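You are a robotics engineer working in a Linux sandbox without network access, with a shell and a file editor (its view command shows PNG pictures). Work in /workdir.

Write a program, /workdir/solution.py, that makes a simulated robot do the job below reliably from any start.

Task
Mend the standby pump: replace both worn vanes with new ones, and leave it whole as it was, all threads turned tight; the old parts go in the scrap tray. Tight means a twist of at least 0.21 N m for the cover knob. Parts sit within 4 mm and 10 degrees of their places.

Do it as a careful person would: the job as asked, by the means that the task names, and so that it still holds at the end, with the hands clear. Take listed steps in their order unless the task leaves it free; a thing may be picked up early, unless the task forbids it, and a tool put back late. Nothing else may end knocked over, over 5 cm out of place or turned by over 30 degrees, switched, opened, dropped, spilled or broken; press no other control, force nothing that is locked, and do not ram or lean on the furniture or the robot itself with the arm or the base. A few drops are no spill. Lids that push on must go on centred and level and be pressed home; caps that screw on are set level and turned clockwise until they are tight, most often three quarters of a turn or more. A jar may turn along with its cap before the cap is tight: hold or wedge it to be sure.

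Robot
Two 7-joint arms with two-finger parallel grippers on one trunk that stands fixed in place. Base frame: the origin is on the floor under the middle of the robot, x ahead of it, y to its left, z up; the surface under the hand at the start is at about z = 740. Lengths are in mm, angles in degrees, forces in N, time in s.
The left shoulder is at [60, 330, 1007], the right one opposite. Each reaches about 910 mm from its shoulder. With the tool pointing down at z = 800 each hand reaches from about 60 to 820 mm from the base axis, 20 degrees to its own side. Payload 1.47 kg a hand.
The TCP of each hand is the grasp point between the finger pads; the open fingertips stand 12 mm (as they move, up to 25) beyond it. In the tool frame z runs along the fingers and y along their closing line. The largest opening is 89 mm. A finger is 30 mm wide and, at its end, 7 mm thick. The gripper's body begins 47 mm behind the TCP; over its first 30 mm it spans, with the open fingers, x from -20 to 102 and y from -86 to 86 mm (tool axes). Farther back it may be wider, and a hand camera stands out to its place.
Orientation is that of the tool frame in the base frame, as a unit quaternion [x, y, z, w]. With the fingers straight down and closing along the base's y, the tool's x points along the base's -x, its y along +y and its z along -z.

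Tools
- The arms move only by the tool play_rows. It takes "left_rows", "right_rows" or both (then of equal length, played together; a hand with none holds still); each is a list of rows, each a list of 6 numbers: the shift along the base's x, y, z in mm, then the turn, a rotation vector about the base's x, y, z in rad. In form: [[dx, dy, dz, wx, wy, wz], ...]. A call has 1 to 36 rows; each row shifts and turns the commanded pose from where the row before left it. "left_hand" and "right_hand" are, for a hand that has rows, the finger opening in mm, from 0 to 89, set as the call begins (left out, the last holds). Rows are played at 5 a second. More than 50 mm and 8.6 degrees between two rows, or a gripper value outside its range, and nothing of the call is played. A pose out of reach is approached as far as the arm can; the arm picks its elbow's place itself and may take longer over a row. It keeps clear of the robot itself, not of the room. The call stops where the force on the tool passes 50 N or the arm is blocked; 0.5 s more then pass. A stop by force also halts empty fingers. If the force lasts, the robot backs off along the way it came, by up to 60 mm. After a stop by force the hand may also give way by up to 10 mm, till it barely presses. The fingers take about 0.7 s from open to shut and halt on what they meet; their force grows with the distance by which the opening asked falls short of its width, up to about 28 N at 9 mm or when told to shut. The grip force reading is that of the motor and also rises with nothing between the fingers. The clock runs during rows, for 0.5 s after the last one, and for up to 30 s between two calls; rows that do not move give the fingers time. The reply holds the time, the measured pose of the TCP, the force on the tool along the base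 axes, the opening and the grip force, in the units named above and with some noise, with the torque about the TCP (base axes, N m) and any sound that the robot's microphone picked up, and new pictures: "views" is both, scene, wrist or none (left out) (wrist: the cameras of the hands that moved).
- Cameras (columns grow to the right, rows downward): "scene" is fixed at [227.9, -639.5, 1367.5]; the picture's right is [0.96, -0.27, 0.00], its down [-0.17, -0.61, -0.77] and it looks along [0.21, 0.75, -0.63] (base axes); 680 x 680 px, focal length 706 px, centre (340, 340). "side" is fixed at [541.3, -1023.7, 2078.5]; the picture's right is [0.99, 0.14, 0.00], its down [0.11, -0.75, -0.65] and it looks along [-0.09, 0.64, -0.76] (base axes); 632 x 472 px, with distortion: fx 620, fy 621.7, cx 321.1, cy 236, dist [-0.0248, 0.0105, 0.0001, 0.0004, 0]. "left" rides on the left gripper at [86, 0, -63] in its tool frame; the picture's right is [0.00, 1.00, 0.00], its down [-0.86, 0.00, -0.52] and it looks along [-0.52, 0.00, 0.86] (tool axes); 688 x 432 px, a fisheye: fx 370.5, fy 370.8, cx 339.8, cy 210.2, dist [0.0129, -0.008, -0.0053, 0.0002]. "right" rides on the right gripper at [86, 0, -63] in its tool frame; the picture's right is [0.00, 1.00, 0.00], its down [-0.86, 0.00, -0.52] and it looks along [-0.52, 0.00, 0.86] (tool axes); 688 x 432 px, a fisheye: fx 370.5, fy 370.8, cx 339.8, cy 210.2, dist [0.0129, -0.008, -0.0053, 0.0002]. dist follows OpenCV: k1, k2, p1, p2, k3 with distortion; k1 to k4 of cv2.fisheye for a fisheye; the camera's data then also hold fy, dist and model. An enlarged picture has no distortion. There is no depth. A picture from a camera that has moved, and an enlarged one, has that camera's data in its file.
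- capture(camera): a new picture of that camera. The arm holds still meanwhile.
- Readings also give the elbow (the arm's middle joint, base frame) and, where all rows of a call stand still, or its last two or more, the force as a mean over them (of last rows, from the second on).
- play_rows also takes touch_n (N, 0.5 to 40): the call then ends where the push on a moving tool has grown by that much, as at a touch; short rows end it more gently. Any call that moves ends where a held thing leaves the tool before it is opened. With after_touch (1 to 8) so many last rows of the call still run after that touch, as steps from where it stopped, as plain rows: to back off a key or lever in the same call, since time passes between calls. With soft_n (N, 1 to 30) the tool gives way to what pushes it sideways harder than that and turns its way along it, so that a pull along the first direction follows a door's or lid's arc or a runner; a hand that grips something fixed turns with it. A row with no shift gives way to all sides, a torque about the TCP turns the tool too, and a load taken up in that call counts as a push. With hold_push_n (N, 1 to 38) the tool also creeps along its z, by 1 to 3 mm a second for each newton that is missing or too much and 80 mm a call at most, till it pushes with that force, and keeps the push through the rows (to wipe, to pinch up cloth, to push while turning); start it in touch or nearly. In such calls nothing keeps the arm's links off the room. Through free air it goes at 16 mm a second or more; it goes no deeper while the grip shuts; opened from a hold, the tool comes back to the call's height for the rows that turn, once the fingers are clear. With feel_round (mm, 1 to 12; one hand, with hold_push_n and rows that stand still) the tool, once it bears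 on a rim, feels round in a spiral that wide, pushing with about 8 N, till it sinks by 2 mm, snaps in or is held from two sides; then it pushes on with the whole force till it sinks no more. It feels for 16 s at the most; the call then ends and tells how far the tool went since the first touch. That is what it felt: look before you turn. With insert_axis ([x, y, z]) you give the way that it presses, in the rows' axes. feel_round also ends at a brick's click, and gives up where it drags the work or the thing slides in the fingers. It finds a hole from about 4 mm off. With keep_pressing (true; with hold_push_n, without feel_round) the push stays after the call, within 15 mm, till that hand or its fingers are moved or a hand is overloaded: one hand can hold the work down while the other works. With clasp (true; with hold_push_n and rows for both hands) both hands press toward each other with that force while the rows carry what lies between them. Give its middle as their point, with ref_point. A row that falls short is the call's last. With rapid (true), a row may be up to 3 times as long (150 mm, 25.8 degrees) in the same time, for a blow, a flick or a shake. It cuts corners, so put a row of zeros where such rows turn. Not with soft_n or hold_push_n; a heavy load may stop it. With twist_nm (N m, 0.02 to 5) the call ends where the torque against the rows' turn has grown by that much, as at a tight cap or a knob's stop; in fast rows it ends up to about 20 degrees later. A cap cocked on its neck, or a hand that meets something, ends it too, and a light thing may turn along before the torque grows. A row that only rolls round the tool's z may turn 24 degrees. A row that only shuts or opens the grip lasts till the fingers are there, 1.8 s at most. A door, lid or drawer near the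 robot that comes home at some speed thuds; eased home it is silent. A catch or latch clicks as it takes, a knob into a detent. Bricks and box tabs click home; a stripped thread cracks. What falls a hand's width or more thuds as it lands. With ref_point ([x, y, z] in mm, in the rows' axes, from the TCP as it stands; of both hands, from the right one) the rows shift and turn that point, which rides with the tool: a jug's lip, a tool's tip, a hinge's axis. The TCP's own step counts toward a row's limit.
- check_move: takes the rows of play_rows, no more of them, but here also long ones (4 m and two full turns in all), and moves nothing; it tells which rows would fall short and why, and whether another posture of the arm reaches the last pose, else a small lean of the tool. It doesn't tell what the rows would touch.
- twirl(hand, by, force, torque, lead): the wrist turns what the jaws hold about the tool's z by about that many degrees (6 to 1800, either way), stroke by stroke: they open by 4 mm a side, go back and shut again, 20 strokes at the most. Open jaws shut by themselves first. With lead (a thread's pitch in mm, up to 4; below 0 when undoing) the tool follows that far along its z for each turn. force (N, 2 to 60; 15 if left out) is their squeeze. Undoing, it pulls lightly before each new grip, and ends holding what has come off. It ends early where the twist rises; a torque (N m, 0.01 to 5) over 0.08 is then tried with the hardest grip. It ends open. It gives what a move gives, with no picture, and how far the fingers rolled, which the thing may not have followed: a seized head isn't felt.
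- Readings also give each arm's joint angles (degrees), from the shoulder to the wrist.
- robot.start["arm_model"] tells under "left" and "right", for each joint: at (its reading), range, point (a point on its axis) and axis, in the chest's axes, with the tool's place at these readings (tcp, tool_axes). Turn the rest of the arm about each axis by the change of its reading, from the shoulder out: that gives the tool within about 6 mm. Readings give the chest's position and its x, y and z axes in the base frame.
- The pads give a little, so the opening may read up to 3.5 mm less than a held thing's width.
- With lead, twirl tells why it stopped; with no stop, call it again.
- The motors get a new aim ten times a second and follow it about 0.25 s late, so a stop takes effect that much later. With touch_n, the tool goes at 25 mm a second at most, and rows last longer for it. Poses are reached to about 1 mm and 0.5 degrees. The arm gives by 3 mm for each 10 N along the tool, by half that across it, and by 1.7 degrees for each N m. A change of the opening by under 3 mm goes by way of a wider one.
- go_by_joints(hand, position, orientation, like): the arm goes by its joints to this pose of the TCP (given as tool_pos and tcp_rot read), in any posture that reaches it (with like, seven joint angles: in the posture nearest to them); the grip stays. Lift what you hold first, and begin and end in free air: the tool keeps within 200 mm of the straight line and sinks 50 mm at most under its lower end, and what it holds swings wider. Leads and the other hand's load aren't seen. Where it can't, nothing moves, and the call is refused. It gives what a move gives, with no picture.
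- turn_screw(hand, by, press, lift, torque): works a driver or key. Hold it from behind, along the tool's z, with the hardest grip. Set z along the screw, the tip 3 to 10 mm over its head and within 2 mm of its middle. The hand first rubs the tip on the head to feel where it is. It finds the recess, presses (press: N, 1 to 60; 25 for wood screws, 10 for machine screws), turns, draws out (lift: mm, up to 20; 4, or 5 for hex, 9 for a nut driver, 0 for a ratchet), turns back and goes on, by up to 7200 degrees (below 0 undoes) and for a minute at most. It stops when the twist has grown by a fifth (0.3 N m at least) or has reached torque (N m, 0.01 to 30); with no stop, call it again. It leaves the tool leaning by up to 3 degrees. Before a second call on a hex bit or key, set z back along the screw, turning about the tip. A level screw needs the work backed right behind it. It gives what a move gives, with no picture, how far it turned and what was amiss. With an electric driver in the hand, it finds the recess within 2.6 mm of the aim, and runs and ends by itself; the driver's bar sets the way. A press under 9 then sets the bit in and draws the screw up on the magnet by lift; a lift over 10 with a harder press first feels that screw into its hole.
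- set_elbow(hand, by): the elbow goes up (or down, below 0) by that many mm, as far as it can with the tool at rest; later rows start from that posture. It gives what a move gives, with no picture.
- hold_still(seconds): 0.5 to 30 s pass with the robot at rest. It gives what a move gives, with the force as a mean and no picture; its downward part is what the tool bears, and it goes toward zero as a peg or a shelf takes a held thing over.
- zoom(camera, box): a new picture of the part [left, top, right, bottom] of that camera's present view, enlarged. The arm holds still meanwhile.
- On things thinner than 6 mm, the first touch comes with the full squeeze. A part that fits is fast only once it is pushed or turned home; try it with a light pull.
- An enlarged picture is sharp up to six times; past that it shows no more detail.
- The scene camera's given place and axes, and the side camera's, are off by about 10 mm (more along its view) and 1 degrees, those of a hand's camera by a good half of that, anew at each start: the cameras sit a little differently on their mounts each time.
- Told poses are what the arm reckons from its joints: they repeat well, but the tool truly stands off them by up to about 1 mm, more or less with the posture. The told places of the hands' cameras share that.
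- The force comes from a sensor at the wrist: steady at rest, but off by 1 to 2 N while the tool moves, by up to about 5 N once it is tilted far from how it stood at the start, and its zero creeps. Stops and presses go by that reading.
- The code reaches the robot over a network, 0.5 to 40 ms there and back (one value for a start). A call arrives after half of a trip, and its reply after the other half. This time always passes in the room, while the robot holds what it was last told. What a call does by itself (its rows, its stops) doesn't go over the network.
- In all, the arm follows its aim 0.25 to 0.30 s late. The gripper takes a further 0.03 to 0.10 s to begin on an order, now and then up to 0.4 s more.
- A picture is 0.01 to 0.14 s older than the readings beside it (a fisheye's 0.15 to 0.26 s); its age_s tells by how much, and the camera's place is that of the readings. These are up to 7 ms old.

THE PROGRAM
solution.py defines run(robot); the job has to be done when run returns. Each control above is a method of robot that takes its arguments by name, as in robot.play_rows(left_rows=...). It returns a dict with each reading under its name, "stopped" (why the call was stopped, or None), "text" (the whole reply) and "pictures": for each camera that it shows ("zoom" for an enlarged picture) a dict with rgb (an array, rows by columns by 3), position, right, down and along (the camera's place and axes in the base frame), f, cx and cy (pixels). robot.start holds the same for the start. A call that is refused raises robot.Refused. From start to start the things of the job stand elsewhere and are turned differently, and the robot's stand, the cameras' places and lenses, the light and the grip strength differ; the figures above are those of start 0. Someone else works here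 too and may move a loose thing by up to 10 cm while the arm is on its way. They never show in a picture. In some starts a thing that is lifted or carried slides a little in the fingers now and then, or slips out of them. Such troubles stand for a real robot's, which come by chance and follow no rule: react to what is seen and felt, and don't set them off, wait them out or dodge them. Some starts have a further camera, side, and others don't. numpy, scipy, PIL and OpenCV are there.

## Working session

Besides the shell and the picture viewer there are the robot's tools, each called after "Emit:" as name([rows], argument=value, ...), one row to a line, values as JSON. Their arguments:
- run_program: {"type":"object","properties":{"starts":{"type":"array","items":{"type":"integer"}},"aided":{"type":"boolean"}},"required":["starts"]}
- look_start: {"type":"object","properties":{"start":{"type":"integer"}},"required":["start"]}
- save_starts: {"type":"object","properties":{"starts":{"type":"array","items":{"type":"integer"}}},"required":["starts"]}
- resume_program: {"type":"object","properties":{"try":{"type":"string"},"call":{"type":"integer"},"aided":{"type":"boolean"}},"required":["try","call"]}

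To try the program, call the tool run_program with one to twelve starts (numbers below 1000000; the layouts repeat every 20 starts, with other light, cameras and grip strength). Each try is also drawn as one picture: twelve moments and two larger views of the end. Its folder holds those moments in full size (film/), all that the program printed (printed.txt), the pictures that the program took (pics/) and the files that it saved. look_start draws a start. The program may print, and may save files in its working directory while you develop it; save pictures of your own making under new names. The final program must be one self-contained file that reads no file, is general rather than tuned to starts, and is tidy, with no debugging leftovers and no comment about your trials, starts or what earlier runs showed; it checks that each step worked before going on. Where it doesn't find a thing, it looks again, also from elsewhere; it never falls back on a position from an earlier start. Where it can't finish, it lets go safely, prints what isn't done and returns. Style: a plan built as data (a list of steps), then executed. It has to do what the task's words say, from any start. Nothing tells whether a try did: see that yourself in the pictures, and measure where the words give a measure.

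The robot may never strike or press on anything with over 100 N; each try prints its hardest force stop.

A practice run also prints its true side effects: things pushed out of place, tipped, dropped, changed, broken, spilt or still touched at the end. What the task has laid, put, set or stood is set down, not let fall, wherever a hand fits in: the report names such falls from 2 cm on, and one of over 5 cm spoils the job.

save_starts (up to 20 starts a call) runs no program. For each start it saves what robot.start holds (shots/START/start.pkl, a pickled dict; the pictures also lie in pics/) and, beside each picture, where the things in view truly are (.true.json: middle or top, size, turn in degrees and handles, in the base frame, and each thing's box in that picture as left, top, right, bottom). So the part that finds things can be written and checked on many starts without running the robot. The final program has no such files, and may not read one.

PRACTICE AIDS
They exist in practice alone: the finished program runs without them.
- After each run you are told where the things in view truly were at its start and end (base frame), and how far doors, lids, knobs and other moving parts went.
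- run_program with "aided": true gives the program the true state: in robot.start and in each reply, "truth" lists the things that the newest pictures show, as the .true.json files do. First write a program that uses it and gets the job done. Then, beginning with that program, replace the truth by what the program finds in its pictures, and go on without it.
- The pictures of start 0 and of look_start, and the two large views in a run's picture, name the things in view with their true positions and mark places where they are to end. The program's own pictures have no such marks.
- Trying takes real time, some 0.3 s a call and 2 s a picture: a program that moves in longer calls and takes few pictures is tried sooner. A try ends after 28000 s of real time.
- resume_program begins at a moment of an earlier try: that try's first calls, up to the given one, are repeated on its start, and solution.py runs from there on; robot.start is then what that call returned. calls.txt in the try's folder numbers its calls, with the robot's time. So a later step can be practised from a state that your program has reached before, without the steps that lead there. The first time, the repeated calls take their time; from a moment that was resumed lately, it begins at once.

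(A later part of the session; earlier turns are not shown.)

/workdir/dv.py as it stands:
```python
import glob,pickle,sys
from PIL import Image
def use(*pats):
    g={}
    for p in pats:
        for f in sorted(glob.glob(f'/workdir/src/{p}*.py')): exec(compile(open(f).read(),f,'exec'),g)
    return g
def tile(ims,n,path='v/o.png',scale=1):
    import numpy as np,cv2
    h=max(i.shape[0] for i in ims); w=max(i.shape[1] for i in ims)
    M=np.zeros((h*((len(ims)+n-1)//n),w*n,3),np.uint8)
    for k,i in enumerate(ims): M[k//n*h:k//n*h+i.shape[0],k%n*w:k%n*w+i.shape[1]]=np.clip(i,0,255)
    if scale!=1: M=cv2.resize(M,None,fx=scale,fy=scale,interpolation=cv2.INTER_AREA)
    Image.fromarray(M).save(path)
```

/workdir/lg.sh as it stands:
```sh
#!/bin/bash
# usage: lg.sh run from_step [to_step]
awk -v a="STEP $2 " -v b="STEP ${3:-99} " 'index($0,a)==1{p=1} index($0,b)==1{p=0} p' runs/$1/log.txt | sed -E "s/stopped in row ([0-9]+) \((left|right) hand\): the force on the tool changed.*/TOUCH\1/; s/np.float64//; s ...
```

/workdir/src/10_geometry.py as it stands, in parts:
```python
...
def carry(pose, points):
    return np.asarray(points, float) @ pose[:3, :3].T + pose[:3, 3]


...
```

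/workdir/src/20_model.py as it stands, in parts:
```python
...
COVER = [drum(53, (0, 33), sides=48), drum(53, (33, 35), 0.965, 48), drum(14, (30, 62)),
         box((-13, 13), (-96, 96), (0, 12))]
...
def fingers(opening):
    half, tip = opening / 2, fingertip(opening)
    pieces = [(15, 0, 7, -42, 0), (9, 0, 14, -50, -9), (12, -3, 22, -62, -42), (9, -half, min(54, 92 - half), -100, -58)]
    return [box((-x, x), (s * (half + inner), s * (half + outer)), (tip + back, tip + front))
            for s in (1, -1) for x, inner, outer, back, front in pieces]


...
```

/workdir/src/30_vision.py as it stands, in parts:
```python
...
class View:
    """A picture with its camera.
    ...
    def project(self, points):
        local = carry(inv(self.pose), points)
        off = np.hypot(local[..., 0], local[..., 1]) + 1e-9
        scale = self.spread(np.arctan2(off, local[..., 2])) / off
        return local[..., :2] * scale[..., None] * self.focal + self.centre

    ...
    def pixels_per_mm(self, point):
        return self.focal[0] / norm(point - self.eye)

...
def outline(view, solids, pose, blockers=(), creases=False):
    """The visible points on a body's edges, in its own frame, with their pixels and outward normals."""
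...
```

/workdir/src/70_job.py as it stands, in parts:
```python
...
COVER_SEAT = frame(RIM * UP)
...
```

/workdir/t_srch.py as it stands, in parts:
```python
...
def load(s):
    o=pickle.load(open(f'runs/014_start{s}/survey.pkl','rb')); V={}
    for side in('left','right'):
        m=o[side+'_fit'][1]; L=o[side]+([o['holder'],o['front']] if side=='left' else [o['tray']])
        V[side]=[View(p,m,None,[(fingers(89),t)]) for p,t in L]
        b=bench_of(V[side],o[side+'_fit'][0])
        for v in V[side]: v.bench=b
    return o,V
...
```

```bash
cd /workdir; W=200 ./lg.sh 031_start507 10 11 | grep -v check_move | head -75
```

```text
STEP 10 lay the first worn vane in the scrap tray call 182 real 1092s
 plan_move first worn vane 16x24 -> left w5 o20 c0 pick [450.8 -14.5 821.5 45.1 0 0] place [512.8 -312.4 790.9 62. -9.4 -17.7]
 #185 t685.1 6 l [450.5 -14.5 857.3 45.2 -0.2 -0.1] F[-0.2 0. -0.1] op20.3 {'left_hand': 20} 
 refit [41] WORN_VANE sup 0.94 at [441. -22.5 794.5] tilt 0.0 yaw 45.1 | err [-1. 0.5 -0.5] true tilt 0 yaw 45.0
 #187 t686.5 3 l [448.9 -14.1 857.5 45.2 -0.2 -0.1] F[0. -0.2 0.] op20.3 
 #188 t689.2 11 l [449.2 -14.3 821.6 45.2 -0.2 -0.1] F[-0.3 0.1 -0.1] op20.3 J[28 21 14 116 -7 44 -88] {'touch_n': 3} 
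 #189 t690.7 4 l [449.6 -14.6 821.9 45.2 -0.2 -0.1] F[1.2 -1.1 0.] op5.1 {'left_hand': 0} 
 #190 t694.2 14 l [449.3 -14. 876.9 45.2 -0.2 -0.1] F[-0.3 0.1 -0.1] op4.7 J[27 16 16 114 -5 51 -90] {'touch_n': 12} 
 #191 t696.2 7 l [455.8 -48.1 876.7 47. -1.3 -1.8] F[-0.2 -0.1 -0.2] op4.7 {'touch_n': 12} 
 DELIBERATE DROP first worn vane at [448.3 -56.8 849.2] tilt 2.1 yaw 47.0 | err [-0.7 0.2 -0.8] true tilt 2 yaw 47.0
 #192 t697.6 4 l [458.4 -57.1 877. 47.5 -1.5 -2.4] F[-0.3 0.3 0.] op16.8 {'left_hand': 17} 
 #193 t699.1 4 l [458.4 -57.1 877. 47.5 -1.5 -2.4] F[-0.2 0.2 0.] op0.0 {'left_hand': 0} 
TROUBLE the first worn vane slipped out of the left hand (real 1122s)
 #195 t701.5 7 l [433. -78.9 957.1 34.9 4.6 -6.6] F[-0.5 0.2 -0.2] op0.0 
 #198 t706.0 19 l [470.4 -77.3 956.9 149.9 4. 6.9] F[-0.4 0.3 -0.1] op0.0 J[41 29 4 79 0 80 15] 
 #201 t710.5 19 l [451.4 -45.3 956.8 265. -8. 0.6] F[-0.4 0.3 -0.1] op0.0 J[49 11 -8 107 9 58 122] 
 polish [42] WORN_VANE sup 0.09 at [452.9 -65. 846.9] tilt 0.0 yaw 48.4 | err [-32.1 -16. 58.9] true tilt 90 yaw -4.0
 polish [43] WORN_VANE sup 0.07 at [441.4 -23.5 795.] tilt 0.0 yaw 45.7 | err [43.4 -0.5 0] true tilt 0 yaw 135.0
 polish [44] WORN_VANE sup 0.12 at [398.4 -23.3 795.] tilt 0.0 yaw 135.7 | err [0.4 -0.3 0] true tilt 0 yaw 135.0
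 polish [45] WORN_VANE sup 0.79 at [485.1 -49.2 787.5] tilt 88.6 yaw 174.9 | err [0.1 -0.2 -0.5] true tilt 90 yaw -4.0
 #204 t715.3 5 l [486. -36.6 898.6 265. -8. 0.6] F[-0.4 0.1 -0.1] op0.0 
 #207 t719.7 19 l [496.5 -55.5 898.9 149.9 3.8 6.9] F[-0.4 0.3 -0.3] op0.0 J[37 32 5 84 -1 72 12] 
 #210 t724.3 19 l [475.4 -57. 899.1 35.1 4.8 -6.7] F[-0.1 0.4 -0.2] op0.0 J[27 23 22 101 -20 59 -87] 
 polish [46] WORN_VANE sup 0.70 at [484.9 -49.3 787.5] tilt 90.2 yaw 175.7 | err [-0.1 -0.3 -0.5] true tilt 90 yaw -4.0
 plan_move first worn vane 16x24 -> NONE
 #212 t732.6 25 l [281.4 469.7 1086.1 35. 0.3 -0.1] F[-0.2 0.1 -0.2] op0.0 J[4 -48 -22 132 -16 93 -157] 
 plan_move first worn vane 52x24 -> NONE
 plan_move first worn vane 52x144 -> NONE
 plan_move first worn vane 52x432 -> NONE
 DRAG first worn vane at [484.9 -49.3 787.5] tilt 89.8 yaw -4.3 | err [-0.1 -0.3 -0.5] true tilt 90 yaw -4.0
 #214 t742.4 25 r [484.1 -48.7 849.6 -150.1 -0.1 0.1] F[0.8 -0.7 0.2] op0.0 J[0 19 36 117 -15 48 14] {'right_hand': 0} 
 #215 t745.4 14 r [485.2 -48.9 818.8 -150. -0.2 0.2] F[0.8 -1.1 0.8] op0.0 J[2 23 34 118 -18 45 16] {'touch_n': 3} TOUCH12
 #216 t749.7 19 r [484.4 -114. 787. -150.1 -0.2 0.2] F[0.6 -1. -0.1] op0.0 J[-4 21 31 126 -18 37 10] {'hold_push_n': 6, 'soft_n': 12} 
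 #217 t751.3 5 r [484. -113.2 817.5 -150. -0.1 0.1] F[0.8 -0.8 -0.2] op0.0 
 DRAG -> True at [484.9 -114.3 787.5] tilt 89.8 yaw -4.3 | err [-3.1 -63.3 5.5] true tilt 90 yaw 0.0
 #219 t756.1 20 r [467. -102.3 890.6 -35.1 -4.7 -6.8] F[1. -1. 0.2] op0.0 J[-12 4 45 128 -14 47 -103] 
 #221 t757.7 4 r [466.4 -102.1 926.4 -35.1 -4.7 -6.8] F[1.3 -1. 0.1] op0.0 
 #222 t759.2 go_by_joints r [466.4 -102.1 926.3 -35.1 -4.7 -6.8] F[1.2 -0.9 0.1] op0.0 J[-12 0 45 125 -9 52 -107] {'position': [466.4, -102.1, 926.4], 'orientation': [0.301, 0.951, -0.021, 0.069], 'li
 #224 t763.7 20 r [503.2 -103.8 889.8 -150. -4. 6.9] F[0.7 -0.3 0.1] op0.0 J[-1 18 31 108 -10 64 5] 
 #227 t768.2 19 r [486.4 -135.7 890.8 -265.3 8.2 0.7] F[0.7 -1. 0.1] op0.0 J[2 4 20 127 9 48 101] 
 polish [47] WORN_VANE sup 0.02 at [483.9 -115.8 787.] tilt 90.5 yaw -4.3 | err [-4.1 -64.8 5.] true tilt 90 yaw 0.0
 polish [48] WORN_VANE sup 0.09 at [440.9 -23.4 795.] tilt 0.0 yaw 45.2 | err [42.9 -0.4 0.] true tilt 0 yaw 135.0
 polish [49] WORN_VANE sup 0.12 at [398.1 -24.1 795.] tilt 0.0 yaw 132.0 | err [0.1 -1.1 0.] true tilt 0 yaw 135.0
 polish [50] WORN_VANE sup 0.89 at [487.5 -50.6 782.] tilt 91.6 yaw -0.4 | err [-0.5 0.4 0.] true tilt 90 yaw 0.0
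 #230 t772.0 5 r [487.9 -63. 893.5 -265.2 8.2 0.7] F[1.2 -1. 0.7] op0.0 
 #233 t776.5 19 r [498.3 -44.3 893.3 -149.8 -3.9 7.1] F[0.9 -0.3 0.4] op0.0 J[2 24 36 101 -14 68 13] 
 #236 t781.0 19 r [478. -43.7 893.1 -35.1 -4.8 -6.7] F[1.1 -1.3 0.3] op0.0 J[-17 18 58 117 -29 55 -88] 
 polish [51] WORN_VANE sup 0.91 at [487.6 -50.8 781.8] tilt 90.7 yaw 0.1 | err [-0.4 0.2 -0.2] true tilt 90 yaw 0.0
 #238 t784.8 4 r [477.8 -43.6 926.3 -35.1 -4.8 -6.7] F[1.4 -0.9 0.2] op0.0 
 #239 t786.7 go_by_joints r [478.1 -43.3 926.4 -35.3 -4.8 -6.4] F[1.4 -0.8 0.2] op0.0 J[34 8 4 115 -10 55 -102] {'position': [477.8, -43.6, 926.3], 'orientation': [0.301, 0.951, -0.022, 0.068], 'like'
 plan_move first worn vane 16x24 -> NONE
 #240 t792.1 22 r [279.8 -470.2 1118.6 -35.2 0.1 -0.4] F[1. -1.1 0.6] op0.0 J[18 -50 -27 126 -21 100 -149] 
 plan_move first worn vane 30x24 -> NONE
 plan_move first worn vane 30x144 -> NONE
 plan_move first worn vane 30x432 -> NONE
 DRAG first worn vane at [487.6 -50.8 781.8] tilt 90.7 yaw 0.1 | err [-0.4 0.2 -0.2] true tilt 90 yaw 0.0
 #242 t799.7 24 r [487. -50.2 850.6 -120.2 -9. -16.] F[-8.4 -9.6 20.9] op0.0 J[16 14 23 123 -35 42 4] {'right_hand': 0} 
 #243 t800.6 18 r [486.3 -49.2 850.8 -120.2 -8.8 -15.7] F[-0.1 -0.9 1.4] op0.0 J[16 14 23 123 -34 42 4] {'touch_n': 3} TOUCH2
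 #244 t805.8 23 r [500.3 -138. 801.4 -120.1 -9.1 -15.5] F[1.3 -0.8 0.5] op0.0 J[10 14 17 132 -41 30 1] {'hold_push_n': 6, 'soft_n': 12} 
 #245 t807.3 5 r [500. -138.1 831.4 -120.1 -9.2 -15.6] F[1.7 -0.9 0.1] op0.0 
 DRAG -> True at [487.6 -130.8 781.8] tilt 90.7 yaw 0.1 | err [-0.4 -79.8 -0.2] true tilt 90 yaw 0.0
 #247 t811.4 16 r [470.1 -118.8 891.2 -35.1 -4.6 -6.6] F[1.2 -1. 0.4] op0.0 J[3 2 28 129 -11 46 -107] 
 #250 t815.9 19 r [505.5 -120.1 891.4 -149.9 -4. 6.9] F[1. -0.3 0.2] op0.0 J[9 16 18 110 -6 64 -1] 
 #253 t820.4 19 r [488.9 -153. 891.2 -264.8 8. 0.4] F[0.8 -1. 0.2] op0.0 J[11 3 8 128 10 48 98] 
 polish [52] WORN_VANE sup 0.01 at [486.8 -130.2 782.2] tilt 90.0 yaw 1.2 | err [-1.2 -79.2 0.2] true tilt 90 yaw 0.0
 polish [53] WORN_VANE sup 0.07 at [441.6 -22.7 795.] tilt 0.0 yaw 46.5 | err [43.6 0.3 0.] true tilt 0 yaw 135.0
 polish [54] WORN_VANE sup 0.91 at [487.1 -50.9 782.1] tilt 90.1 yaw 0.1 | err [-0.9 0.1 0.1] true tilt 90 yaw 0.0
 #256 t825.0 5 r [487.4 -63. 892.5 -264.8 8. 0.4] F[0.8 -1. 0.3] op0.0 
 #259 t829.5 19 r [498. -46. 893.1 -149.9 -3.8 6.9] F[0.7 0.1 -0.1] op0.0 J[12 22 24 102 -8 66 9] 
 #262 t834.0 19 r [478.1 -43.9 893.2 -35. -4.7 -6.5] F[1.6 -0.8 0.3] op0.0 J[-1 13 40 118 -21 52 -94] 
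 polish [55] WORN_VANE sup 0.88 at [487.3 -50.9 782.5] tilt 89.5 yaw 0.3 | err [-0.7 0.1 0.5] true tilt 90 yaw 0.0
 #264 t837.9 4 r [477.6 -44.5 926. -35. -4.7 -6.5] F[1.3 -0.7 -0.2] op0.0 
 #265 t839.4 go_by_joints r [477.7 -44.3 925.5 -34.9 -4.6 -6.2] F[1.3 -0.6 0.] op0.0 J[35 8 2 116 -9 55 -102] {'position': [477.6, -44.5, 926.0], 'orientation': [0.3, 0.951, -0.022, 0.066], 'like': [3
 plan_move first worn vane 16x24 -> NONE
 #266 t844.8 22 r [279.9 -470. 1117.9 -34.8 0.1 0] F[0.8 -0.7 0.1] op0.0 J[18 -50 -27 125 -21 100 -150] 
```

```bash
cd /workdir; W=230 ./lg.sh 031_start507 10 11 | grep -v -E "check_move|polish|go_by|NONE" | sed -n '60,400p' | grep -E -B2 -A1 "TROUBLE|plan_move" | head -70; ls runs/031_start507/pics | tail -3
```

```text
 DRAG first worn vane at [487.4 -51. 782.1] tilt 90.0 yaw 0.1 | err [-0.6 0. 0.1] true tilt 90 yaw 0.0
 #296 t899.1 25 r [489.7 -52.4 851.4 -150. 0 0.6] F[-0.1 -0.7 0.3] op0.8 J[-6 21 41 116 -18 50 16] {'right_hand': 0} stopped in row 25 (right hand): the force on the tool passed its limit at 50 N (the readings are from after the s
TROUBLE the right arm was stopped on its way: stopped in row 25 (right hand): the force on the tool passed its limit at 50 N (the readings are from after the stop); the commanded pose is now the measured one (real 1464s)
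 #297 t901.0 6 r [490.7 -53.4 925. -150.1 0 0.6] F[0.8 -0.6 0.3] op0.0 stops so far: 1, the hardest at 50 N
--
 #321 t950.6 19 r [478.4 -44.4 892.9 -35. -4.8 -6.4] F[1.6 -0.9 0.4] op0.0 J[17 11 20 118 -15 51 -98] stops so far: 1, the hardest at 50 N
 #323 t959.6 23 r [279.9 -469.6 1118.6 -35. 0.1 -0.1] F[1.7 -0.6 0.2] op0.0 J[2 -45 -20 126 -14 97 -159] stops so far: 1, the hardest at 50 N
 plan_move first worn vane 32x24 -> right w44 o59 c354 pick [485.8 -50.9 810.6 0.1 -0.2 22.] place [538.4 -283.9 774.8 -118. 23.7 -12.6]
 #326 t965.8 24 r [499.4 -48.2 846. 0.5 0.1 21.8] F[-1.2 1.3 6.8] op59.7 J[25 33 4 91 8 76 -155] {'right_hand': 59} stops so far: 1, the hardest at 50 N
--
 #329 t968.4 21 r [498.5 -46.4 843.7 0.9 0.6 21.7] F[0.3 -0.2 0.1] op58.9 J[24 32 5 92 8 75 -156] {'touch_n': 3} TOUCH4
 #330 t969.9 5 r [512.5 -47.3 878.7 0.7 0.4 21.6] F[0.1 0.1 0.3] op59.3 stops so far: 1, the hardest at 50 N
TROUBLE the fingers met something on their way to the first worn vane (real 1572s)
 #332 t973.0 11 r [469.8 -38.2 907.8 -35.1 -4.4 -6.6] F[1.3 -1. 0.] op59.3 J[38 8 0 118 -10 52 -101] stops so far: 1, the hardest at 50 N
--
 DRAG first worn vane at [487.6 -51. 782.1] tilt 90.0 yaw 0.0 | err [-0.4 0. 0.1] true tilt 90 yaw 0.0
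 #351 t1012.0 25 r [488.4 -52.5 851.5 -150.5 -0.3 0.6] F[-2.5 -3.4 4.1] op0.0 J[22 17 12 116 -4 48 6] {'right_hand': 0} stopped in row 25 (right hand): the force on the tool passed its limit at 50 N (the readings are from after th
TROUBLE the right arm was stopped on its way: stopped in row 25 (right hand): the force on the tool passed its limit at 50 N (the readings are from after the stop); the commanded pose is now the measured one (real 1639s)
 #352 t1017.7 24 r [280.2 -470.6 1117.7 -150.3 0.1 0.3] F[1.5 -0.7 0.4] op0.0 J[1 -44 -19 126 -13 97 -44] stops so far: 2, the hardest at 50 N
--
 DRAG first worn vane at [487.6 -51. 782.1] tilt 90.5 yaw 0.1 | err [-0.4 0. 0.1] true tilt 90 yaw 0.0
 #378 t1078.7 24 r [488. -48.7 851.7 -120.3 -9.1 -15.2] F[0.2 -1.1 2.] op0.0 J[-14 24 57 120 -49 51 13] {'right_hand': 0} stopped in row 24 (right hand): the force on the tool passed its limit at 50 N (the readings are from after 
TROUBLE the right arm was stopped on its way: stopped in row 24 (right hand): the force on the tool passed its limit at 50 N (the readings are from after the stop); the commanded pose is now the measured one (real 1734s)
 #379 t1080.5 6 r [487.3 -48.9 925. -120.3 -9.1 -15.2] F[1.8 -0.5 0.5] op0.0 stops so far: 3, the hardest at 50 N
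--
 DRAG first worn vane at [487.7 -50.6 782.1] tilt 91.9 yaw 0.1 | err [-0.3 0.4 0.1] true tilt 90 yaw 0.0
 #431 t1200.2 24 r [487.2 -48.8 851.5 -120.3 -9.1 -15.2] F[-0.6 -2.3 3.1] op0.0 J[-14 24 57 120 -49 51 13] {'right_hand': 0} stopped in row 24 (right hand): the force on the tool passed its limit at 50 N (the readings are from aft
TROUBLE the right arm was stopped on its way: stopped in row 24 (right hand): the force on the tool passed its limit at 50 N (the readings are from after the stop); the commanded pose is now the measured one (real 1896s)
 #432 t1202.0 6 r [488.1 -49.2 925.6 -120.3 -9.1 -15.2] F[1.6 -0.8 0.6] op0.0 stops so far: 4, the hardest at 50 N
--
 DRAG first worn vane at [487.9 -51. 781.8] tilt 89.4 yaw 0.1 | err [-0.1 0 -0.2] true tilt 90 yaw 0.0
 #486 t1326.3 24 r [485.9 -50.3 850.2 -120.1 -9.1 -15.2] F[-1.3 -2.8 2.5] op0.0 J[16 14 23 123 -34 42 3] {'right_hand': 0} stopped in row 24 (right hand): the force on the tool passed its limit at 50 N (the readings are from after
TROUBLE the right arm was stopped on its way: stopped in row 24 (right hand): the force on the tool passed its limit at 50 N (the readings are from after the stop); the commanded pose is now the measured one (real 2065s)
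 #487 t1332.3 24 r [280.7 -469.9 1118.8 -120. -0.1 0.1] F[1.6 -0.6 0.3] op0.0 J[2 -45 -20 126 -14 97 -74] stops so far: 5, the hardest at 50 N
 DRAG first worn vane at [487.9 -51. 781.8] tilt 89.4 yaw 0.1 | err [-0.1 0 -0.2] true tilt 90 yaw 0.0
 #489 t1340.9 24 r [488.3 -49.8 851.1 -120.1 -9. -15.8] F[2. -0.7 1.7] op0.0 J[16 14 23 123 -34 42 4] {'right_hand': 0} stopped in row 24 (right hand): the force on the tool passed its limit at 50 N (the readings are from after th
TROUBLE the right arm was stopped on its way: stopped in row 24 (right hand): the force on the tool passed its limit at 50 N (the readings are from after the stop); the commanded pose is now the measured one (real 2082s)
 #490 t1346.9 24 r [280.2 -469.8 1118.4 -120.2 -0.2 0.1] F[1.9 -0.5 0.5] op0.0 J[2 -45 -20 126 -14 97 -74] stops so far: 6, the hardest at 50 N
--
 #590 t1556.0 4 r [477.9 -45. 926.3 -35.1 -4.6 -6.6] F[2.2 -1. 0.1] op0.0 stops so far: 6, the hardest at 50 N
 #592 t1563.2 22 r [280.7 -470.1 1118.6 -34.8 0.1 0.1] F[1.6 -1.2 0.4] op0.0 J[17 -49 -27 125 -20 100 -150] stops so far: 6, the hardest at 50 N
 plan_move first worn vane 34x24 -> right w44 o59 c358 pick [486.1 -51.5 810.2 0.4 0.6 22.] place [539.3 -282.2 774.6 -118. 20.3 -10.8]
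 #595 t1569.4 24 r [499.4 -49.6 846.5 0.8 1.3 21.8] F[-2.5 0.8 7.7] op60.1 J[37 32 -12 92 17 76 -162] {'right_hand': 59} stops so far: 6, the hardest at 50 N
--
 #598 t1571.8 21 r [499.5 -48.8 846.7 1.2 1.2 21.8] F[0.5 -0.6 2.4] op59.7 J[37 32 -12 92 17 76 -162] {'touch_n': 3} TOUCH3
 #599 t1573.5 6 r [512.6 -49.8 879.6 1.1 1. 21.8] F[0.6 0.1 0.5] op59.3 stops so far: 6, the hardest at 50 N
TROUBLE the fingers met something on their way to the first worn vane (real 2441s)
 #601 t1576.6 11 r [470.5 -38.5 907.2 -34.8 -4.5 -6.8] F[1.8 -1.6 0.1] op59.3 J[55 9 -18 118 -6 51 -104] stops so far: 6, the hardest at 50 N
--
 DRAG first worn vane at [487.5 -51.1 782.2] tilt 90.4 yaw 0.1 | err [-0.5 -0.1 0.2] true tilt 90 yaw 0.0
 #622 t1619.0 24 r [488.1 -49.4 851.3 -120. -8.8 -15.4] F[1.6 -1.1 0.3] op0.0 J[-16 24 58 121 -50 51 14] {'right_hand': 0} stopped in row 24 (right hand): the force on the tool passed its limit at 50 N (the readings are from after
TROUBLE the right arm was stopped on its way: stopped in row 24 (right hand): the force on the tool passed its limit at 50 N (the readings are from after the stop); the commanded pose is now the measured one (real 2509s)
 #623 t1620.9 6 r [487.9 -50. 924.8 -120. -8.8 -15.4] F[2.1 -1.5 0.7] op0.0 stops so far: 7, the hardest at 50 N
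--
 #647 t1672.6 19 r [477.6 -44.1 893.1 -35. -4.9 -6.8] F[1.6 -1.4 0.7] op0.0 J[33 10 4 118 -11 50 -100] stops so far: 7, the hardest at 50 N
 #649 t1681.8 23 r [280.2 -470.2 1118.3 -35. -0.1 0.] F[1.5 -0.7 0.3] op0.0 J[19 -50 -28 125 -21 101 -149] stops so far: 7, the hardest at 50 N
 plan_move first worn vane 34x24 -> right w44 o59 c355 pick [486.1 -51. 810.6 0 -0.3 22.] place [538.8 -283.2 774.9 -118. 22.1 -11.8]
 #652 t1688.0 24 r [500.2 -49. 847. 0.1 0 22.1] F[-0.2 0.6 5.1] op59.7 J[39 34 -13 90 17 78 -161] {'right_hand': 59} stops so far: 7, the hardest at 50 N
--
 #655 t1690.5 21 r [499.5 -46.8 844.8 0.5 0.6 21.7] F[0.1 -0.2 0.5] op59.3 J[40 33 -15 91 19 77 -162] {'touch_n': 3} TOUCH3
 #656 t1692.0 5 r [513.3 -48. 879.2 0.4 0.5 21.7] F[0.8 -0.2 0.2] op58.9 stops so far: 7, the hardest at 50 N
TROUBLE the fingers met something on their way to the first worn vane (real 2605s)
 #658 t1695.1 11 r [470.1 -37.8 908.1 -34.8 -4.6 -6.5] F[1.5 -1.1 0.6] op58.9 J[59 9 -22 118 -5 52 -104] stops so far: 7, the hardest at 50 N
--
 DRAG first worn vane at [487.7 -51.1 782.] tilt 90.0 yaw -0.0 | err [-0.3 -0.1 0.] true tilt 90 yaw 0.0
 #679 t1736.1 24 r [486.8 -48.7 851.4 -119.9 -8.7 -15.3] F[0. -1.6 2.5] op0.0 J[-14 23 57 121 -49 50 13] {'right_hand': 0} stopped in row 24 (right hand): the force on the tool passed its limit at 50 N (the readings are from after
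TROUBLE the right arm was stopped on its way: stopped in row 24 (right hand): the force on the tool passed its limit at 50 N (the readings are from after the stop); the commanded pose is now the measured one (real 2667s)
 #680 t1738.0 6 r [487.4 -50. 925.5 -119.9 -8.7 -15.4] F[1.8 -1.5 0.4] op0.0 stops so far: 8, the hardest at 50 N
--
 DRAG first worn vane at [487.5 -50.9 782.7] tilt 91.5 yaw -0.3 | err [-0.5 0.1 0.7] true tilt 90 yaw 0.0
750_zoom.png
753_zoom.json
753_zoom.png
```

```bash
cd /workdir; cat show.py | head -30; python3 show.py 031_start507:51,54; ls runs/031_start507/film | head -20
```

```text
from dv import *
g=use('00','10','2','30'); globals().update(g)
import time
np.set_printoptions(precision=1,suppress=True,linewidth=200)
from t_srch import draw
def getview(run,i):
    p,m,b,t,op,tr=pickle.load(open(f'runs/{run}/view{i}.pkl','rb')); v=View(p,m,b,[(fingers(op),t)]); v.truth=tr; v.tool=t; return v
def getfit(run,i):
    f=pickle.load(open(f'runs/{run}/fit{i}.pkl','rb')); f['kname']=f['kind']; f['kind']=g[f['kind']]; f['views']=[getview(run,k) for k in f['views']]
    f['bodies']=[(PUMP if n=='PUMP' else g[n].shell,p) for n,p in f['bodies']]; f['terrain']=Terrain(place_of(f['bodies'][0][1]),f['bodies']); return f
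def pic(f,v,pose=None,half=230):
    pose=f['pose'] if pose is None else pose; k=f['kind']
    c=v.project(carry(pose,k.middle)); r=0.75*k.size*v.pixels_per_mm(carry(pose,k.middle)); z=half/r
    M=np.array([[z,0,half-z*c[0]],[0,z,half-z*c[1]]]); im=cv2.warpAffine((255*(v.picture['rgb']/255.)**.65).astype(np.uint8),M,(2*half,2*half),flags=cv2.INTER_CUBIC)
    _,px,_=outline(v,k.solids,pose,f['bodies'],False)
    for u in (px-c)*z+half: cv2.circle(im,(int(round(u[0]*16)),int(round(u[1]*16))),18,(0,255,0),-1,cv2.LINE_AA,4)
    return im
if __name__=='__main__':
    ims=[]
    for a in sys.argv[1:]:
        run,ids=a.split(':')
        for i in ids.split(','):
            f=getfit(run,int(i)); ims+=[pic(f,v) for v in f['views'][:3]]
    tile(ims,3 if len(ims)!=4 else 4,scale=1 if len(ims)<7 else .75)
00_0s.png
01_20s.png
02_66s.png
03_103s.png
04_136s.png
05_359s.png
06_577s.png
07_792s.png
08_978s.png
09_1210s.png
10_1668s.png
11_1805s.png
```

View /workdir/v/o.png

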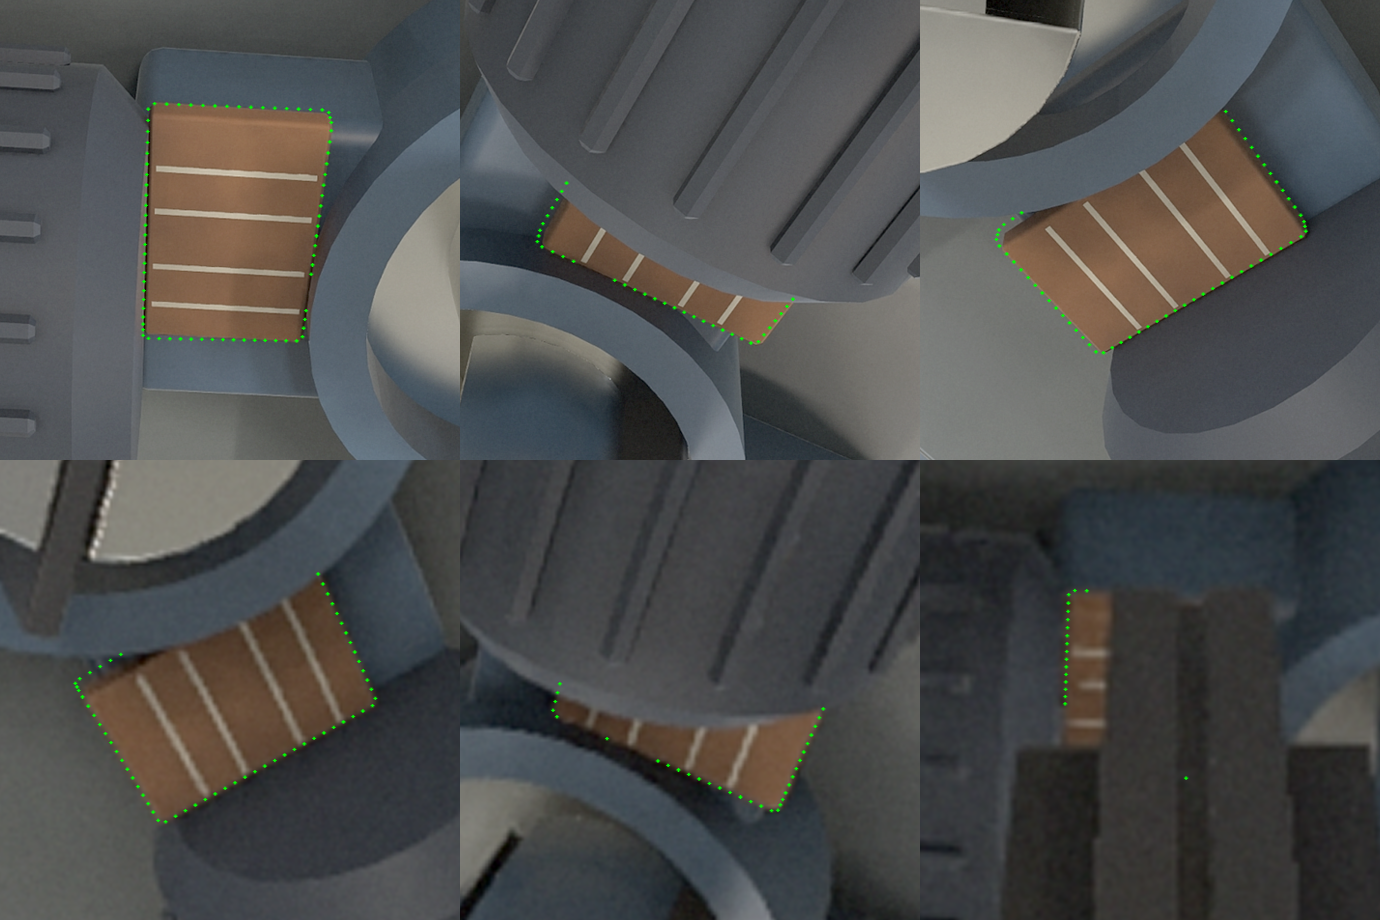

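```bash
cd /workdir; cat > t_motor.py <<'E'
from show import *
run=sys.argv[1]; S=pickle.load(open(f'runs/{run}/state9.pkl','rb')); pump=S['pump']
mem=[]
for n in S['memories'][:12]:
    p,m,b,t,op,own=pickle.load(open(f'runs/{run}/'+n,'rb')); mem.append(View(p,m,b,[(fingers(op),t)]))
M=eval(sys.argv[2]); ims=[]
for v in [mem[i] for i in eval(sys.argv[3])]:
    half=230; c=v.project(carry(pump,(125,0,55))); r=100*v.pixels_per_mm(carry(pump,(125,0,55))); z=half/r
    A=np.array([[z,0,half-z*c[0]],[0,z,half-z*c[1]]]); im=cv2.warpAffine((255*(v.picture['rgb']/255.)**.55).astype(np.uint8),A,(2*half,2*half),flags=cv2.INTER_CUBIC)
    _,px,_=outline(v,M,pump,[(COVER,pump@COVER_SEAT)],True)
    for u in (px-c)*z+half: cv2.circle(im,(int(round(u[0]*16)),int(round(u[1]*16))),12,(0,255,0),-1,cv2.LINE_AA,4)
    ims.append(im)
tile(ims,3)
E
python3 t_motor.py 031_start507 "[box((48,82),(-30,30),(8,40)),rod(42,(82,190),0,50,32)]" "[1,2,3,4,7,8]"
```

```text
Traceback (most recent call last):
  File "/workdir/t_motor.py", line 10, in <module>
    _,px,_=outline(v,M,pump,[(COVER,pump@COVER_SEAT)],True)
                                         ^^^^^^^^^^
NameError: name 'COVER_SEAT' is not defined. Did you mean: 'COVER_SHELL'?
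```

View /workdir/v/o.png

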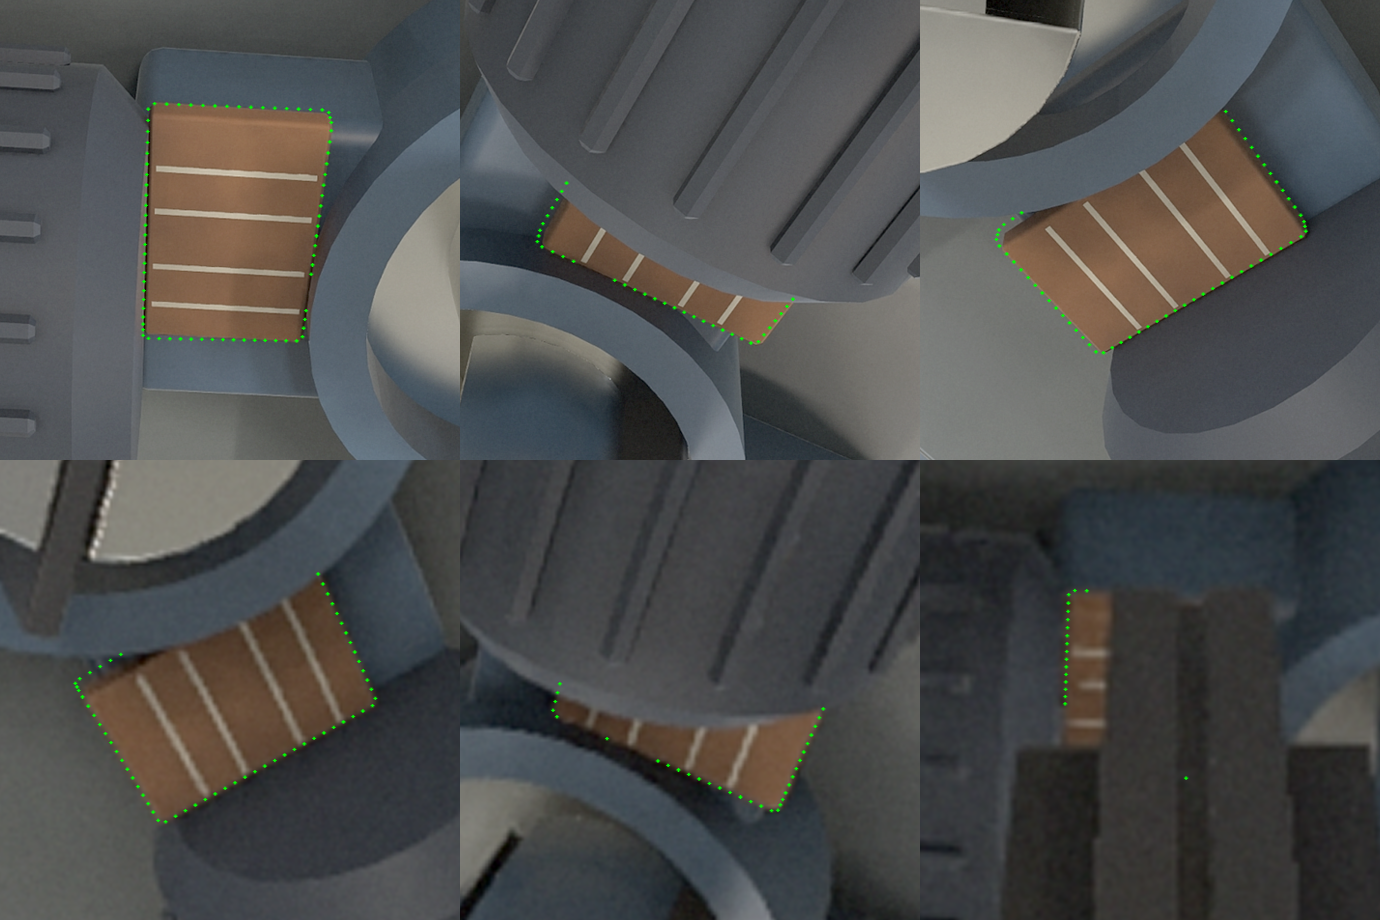

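```bash
cd /workdir; sed -i 's/pump@COVER_SEAT/pump@frame(RIM*UP)/' t_motor.py; python3 t_motor.py 031_start507 "[box((48,82),(-30,30),(8,40)),rod(42,(82,190),0,50,32)]" "[1,2,3,4,7,8]"
```

```text
(no output)
```

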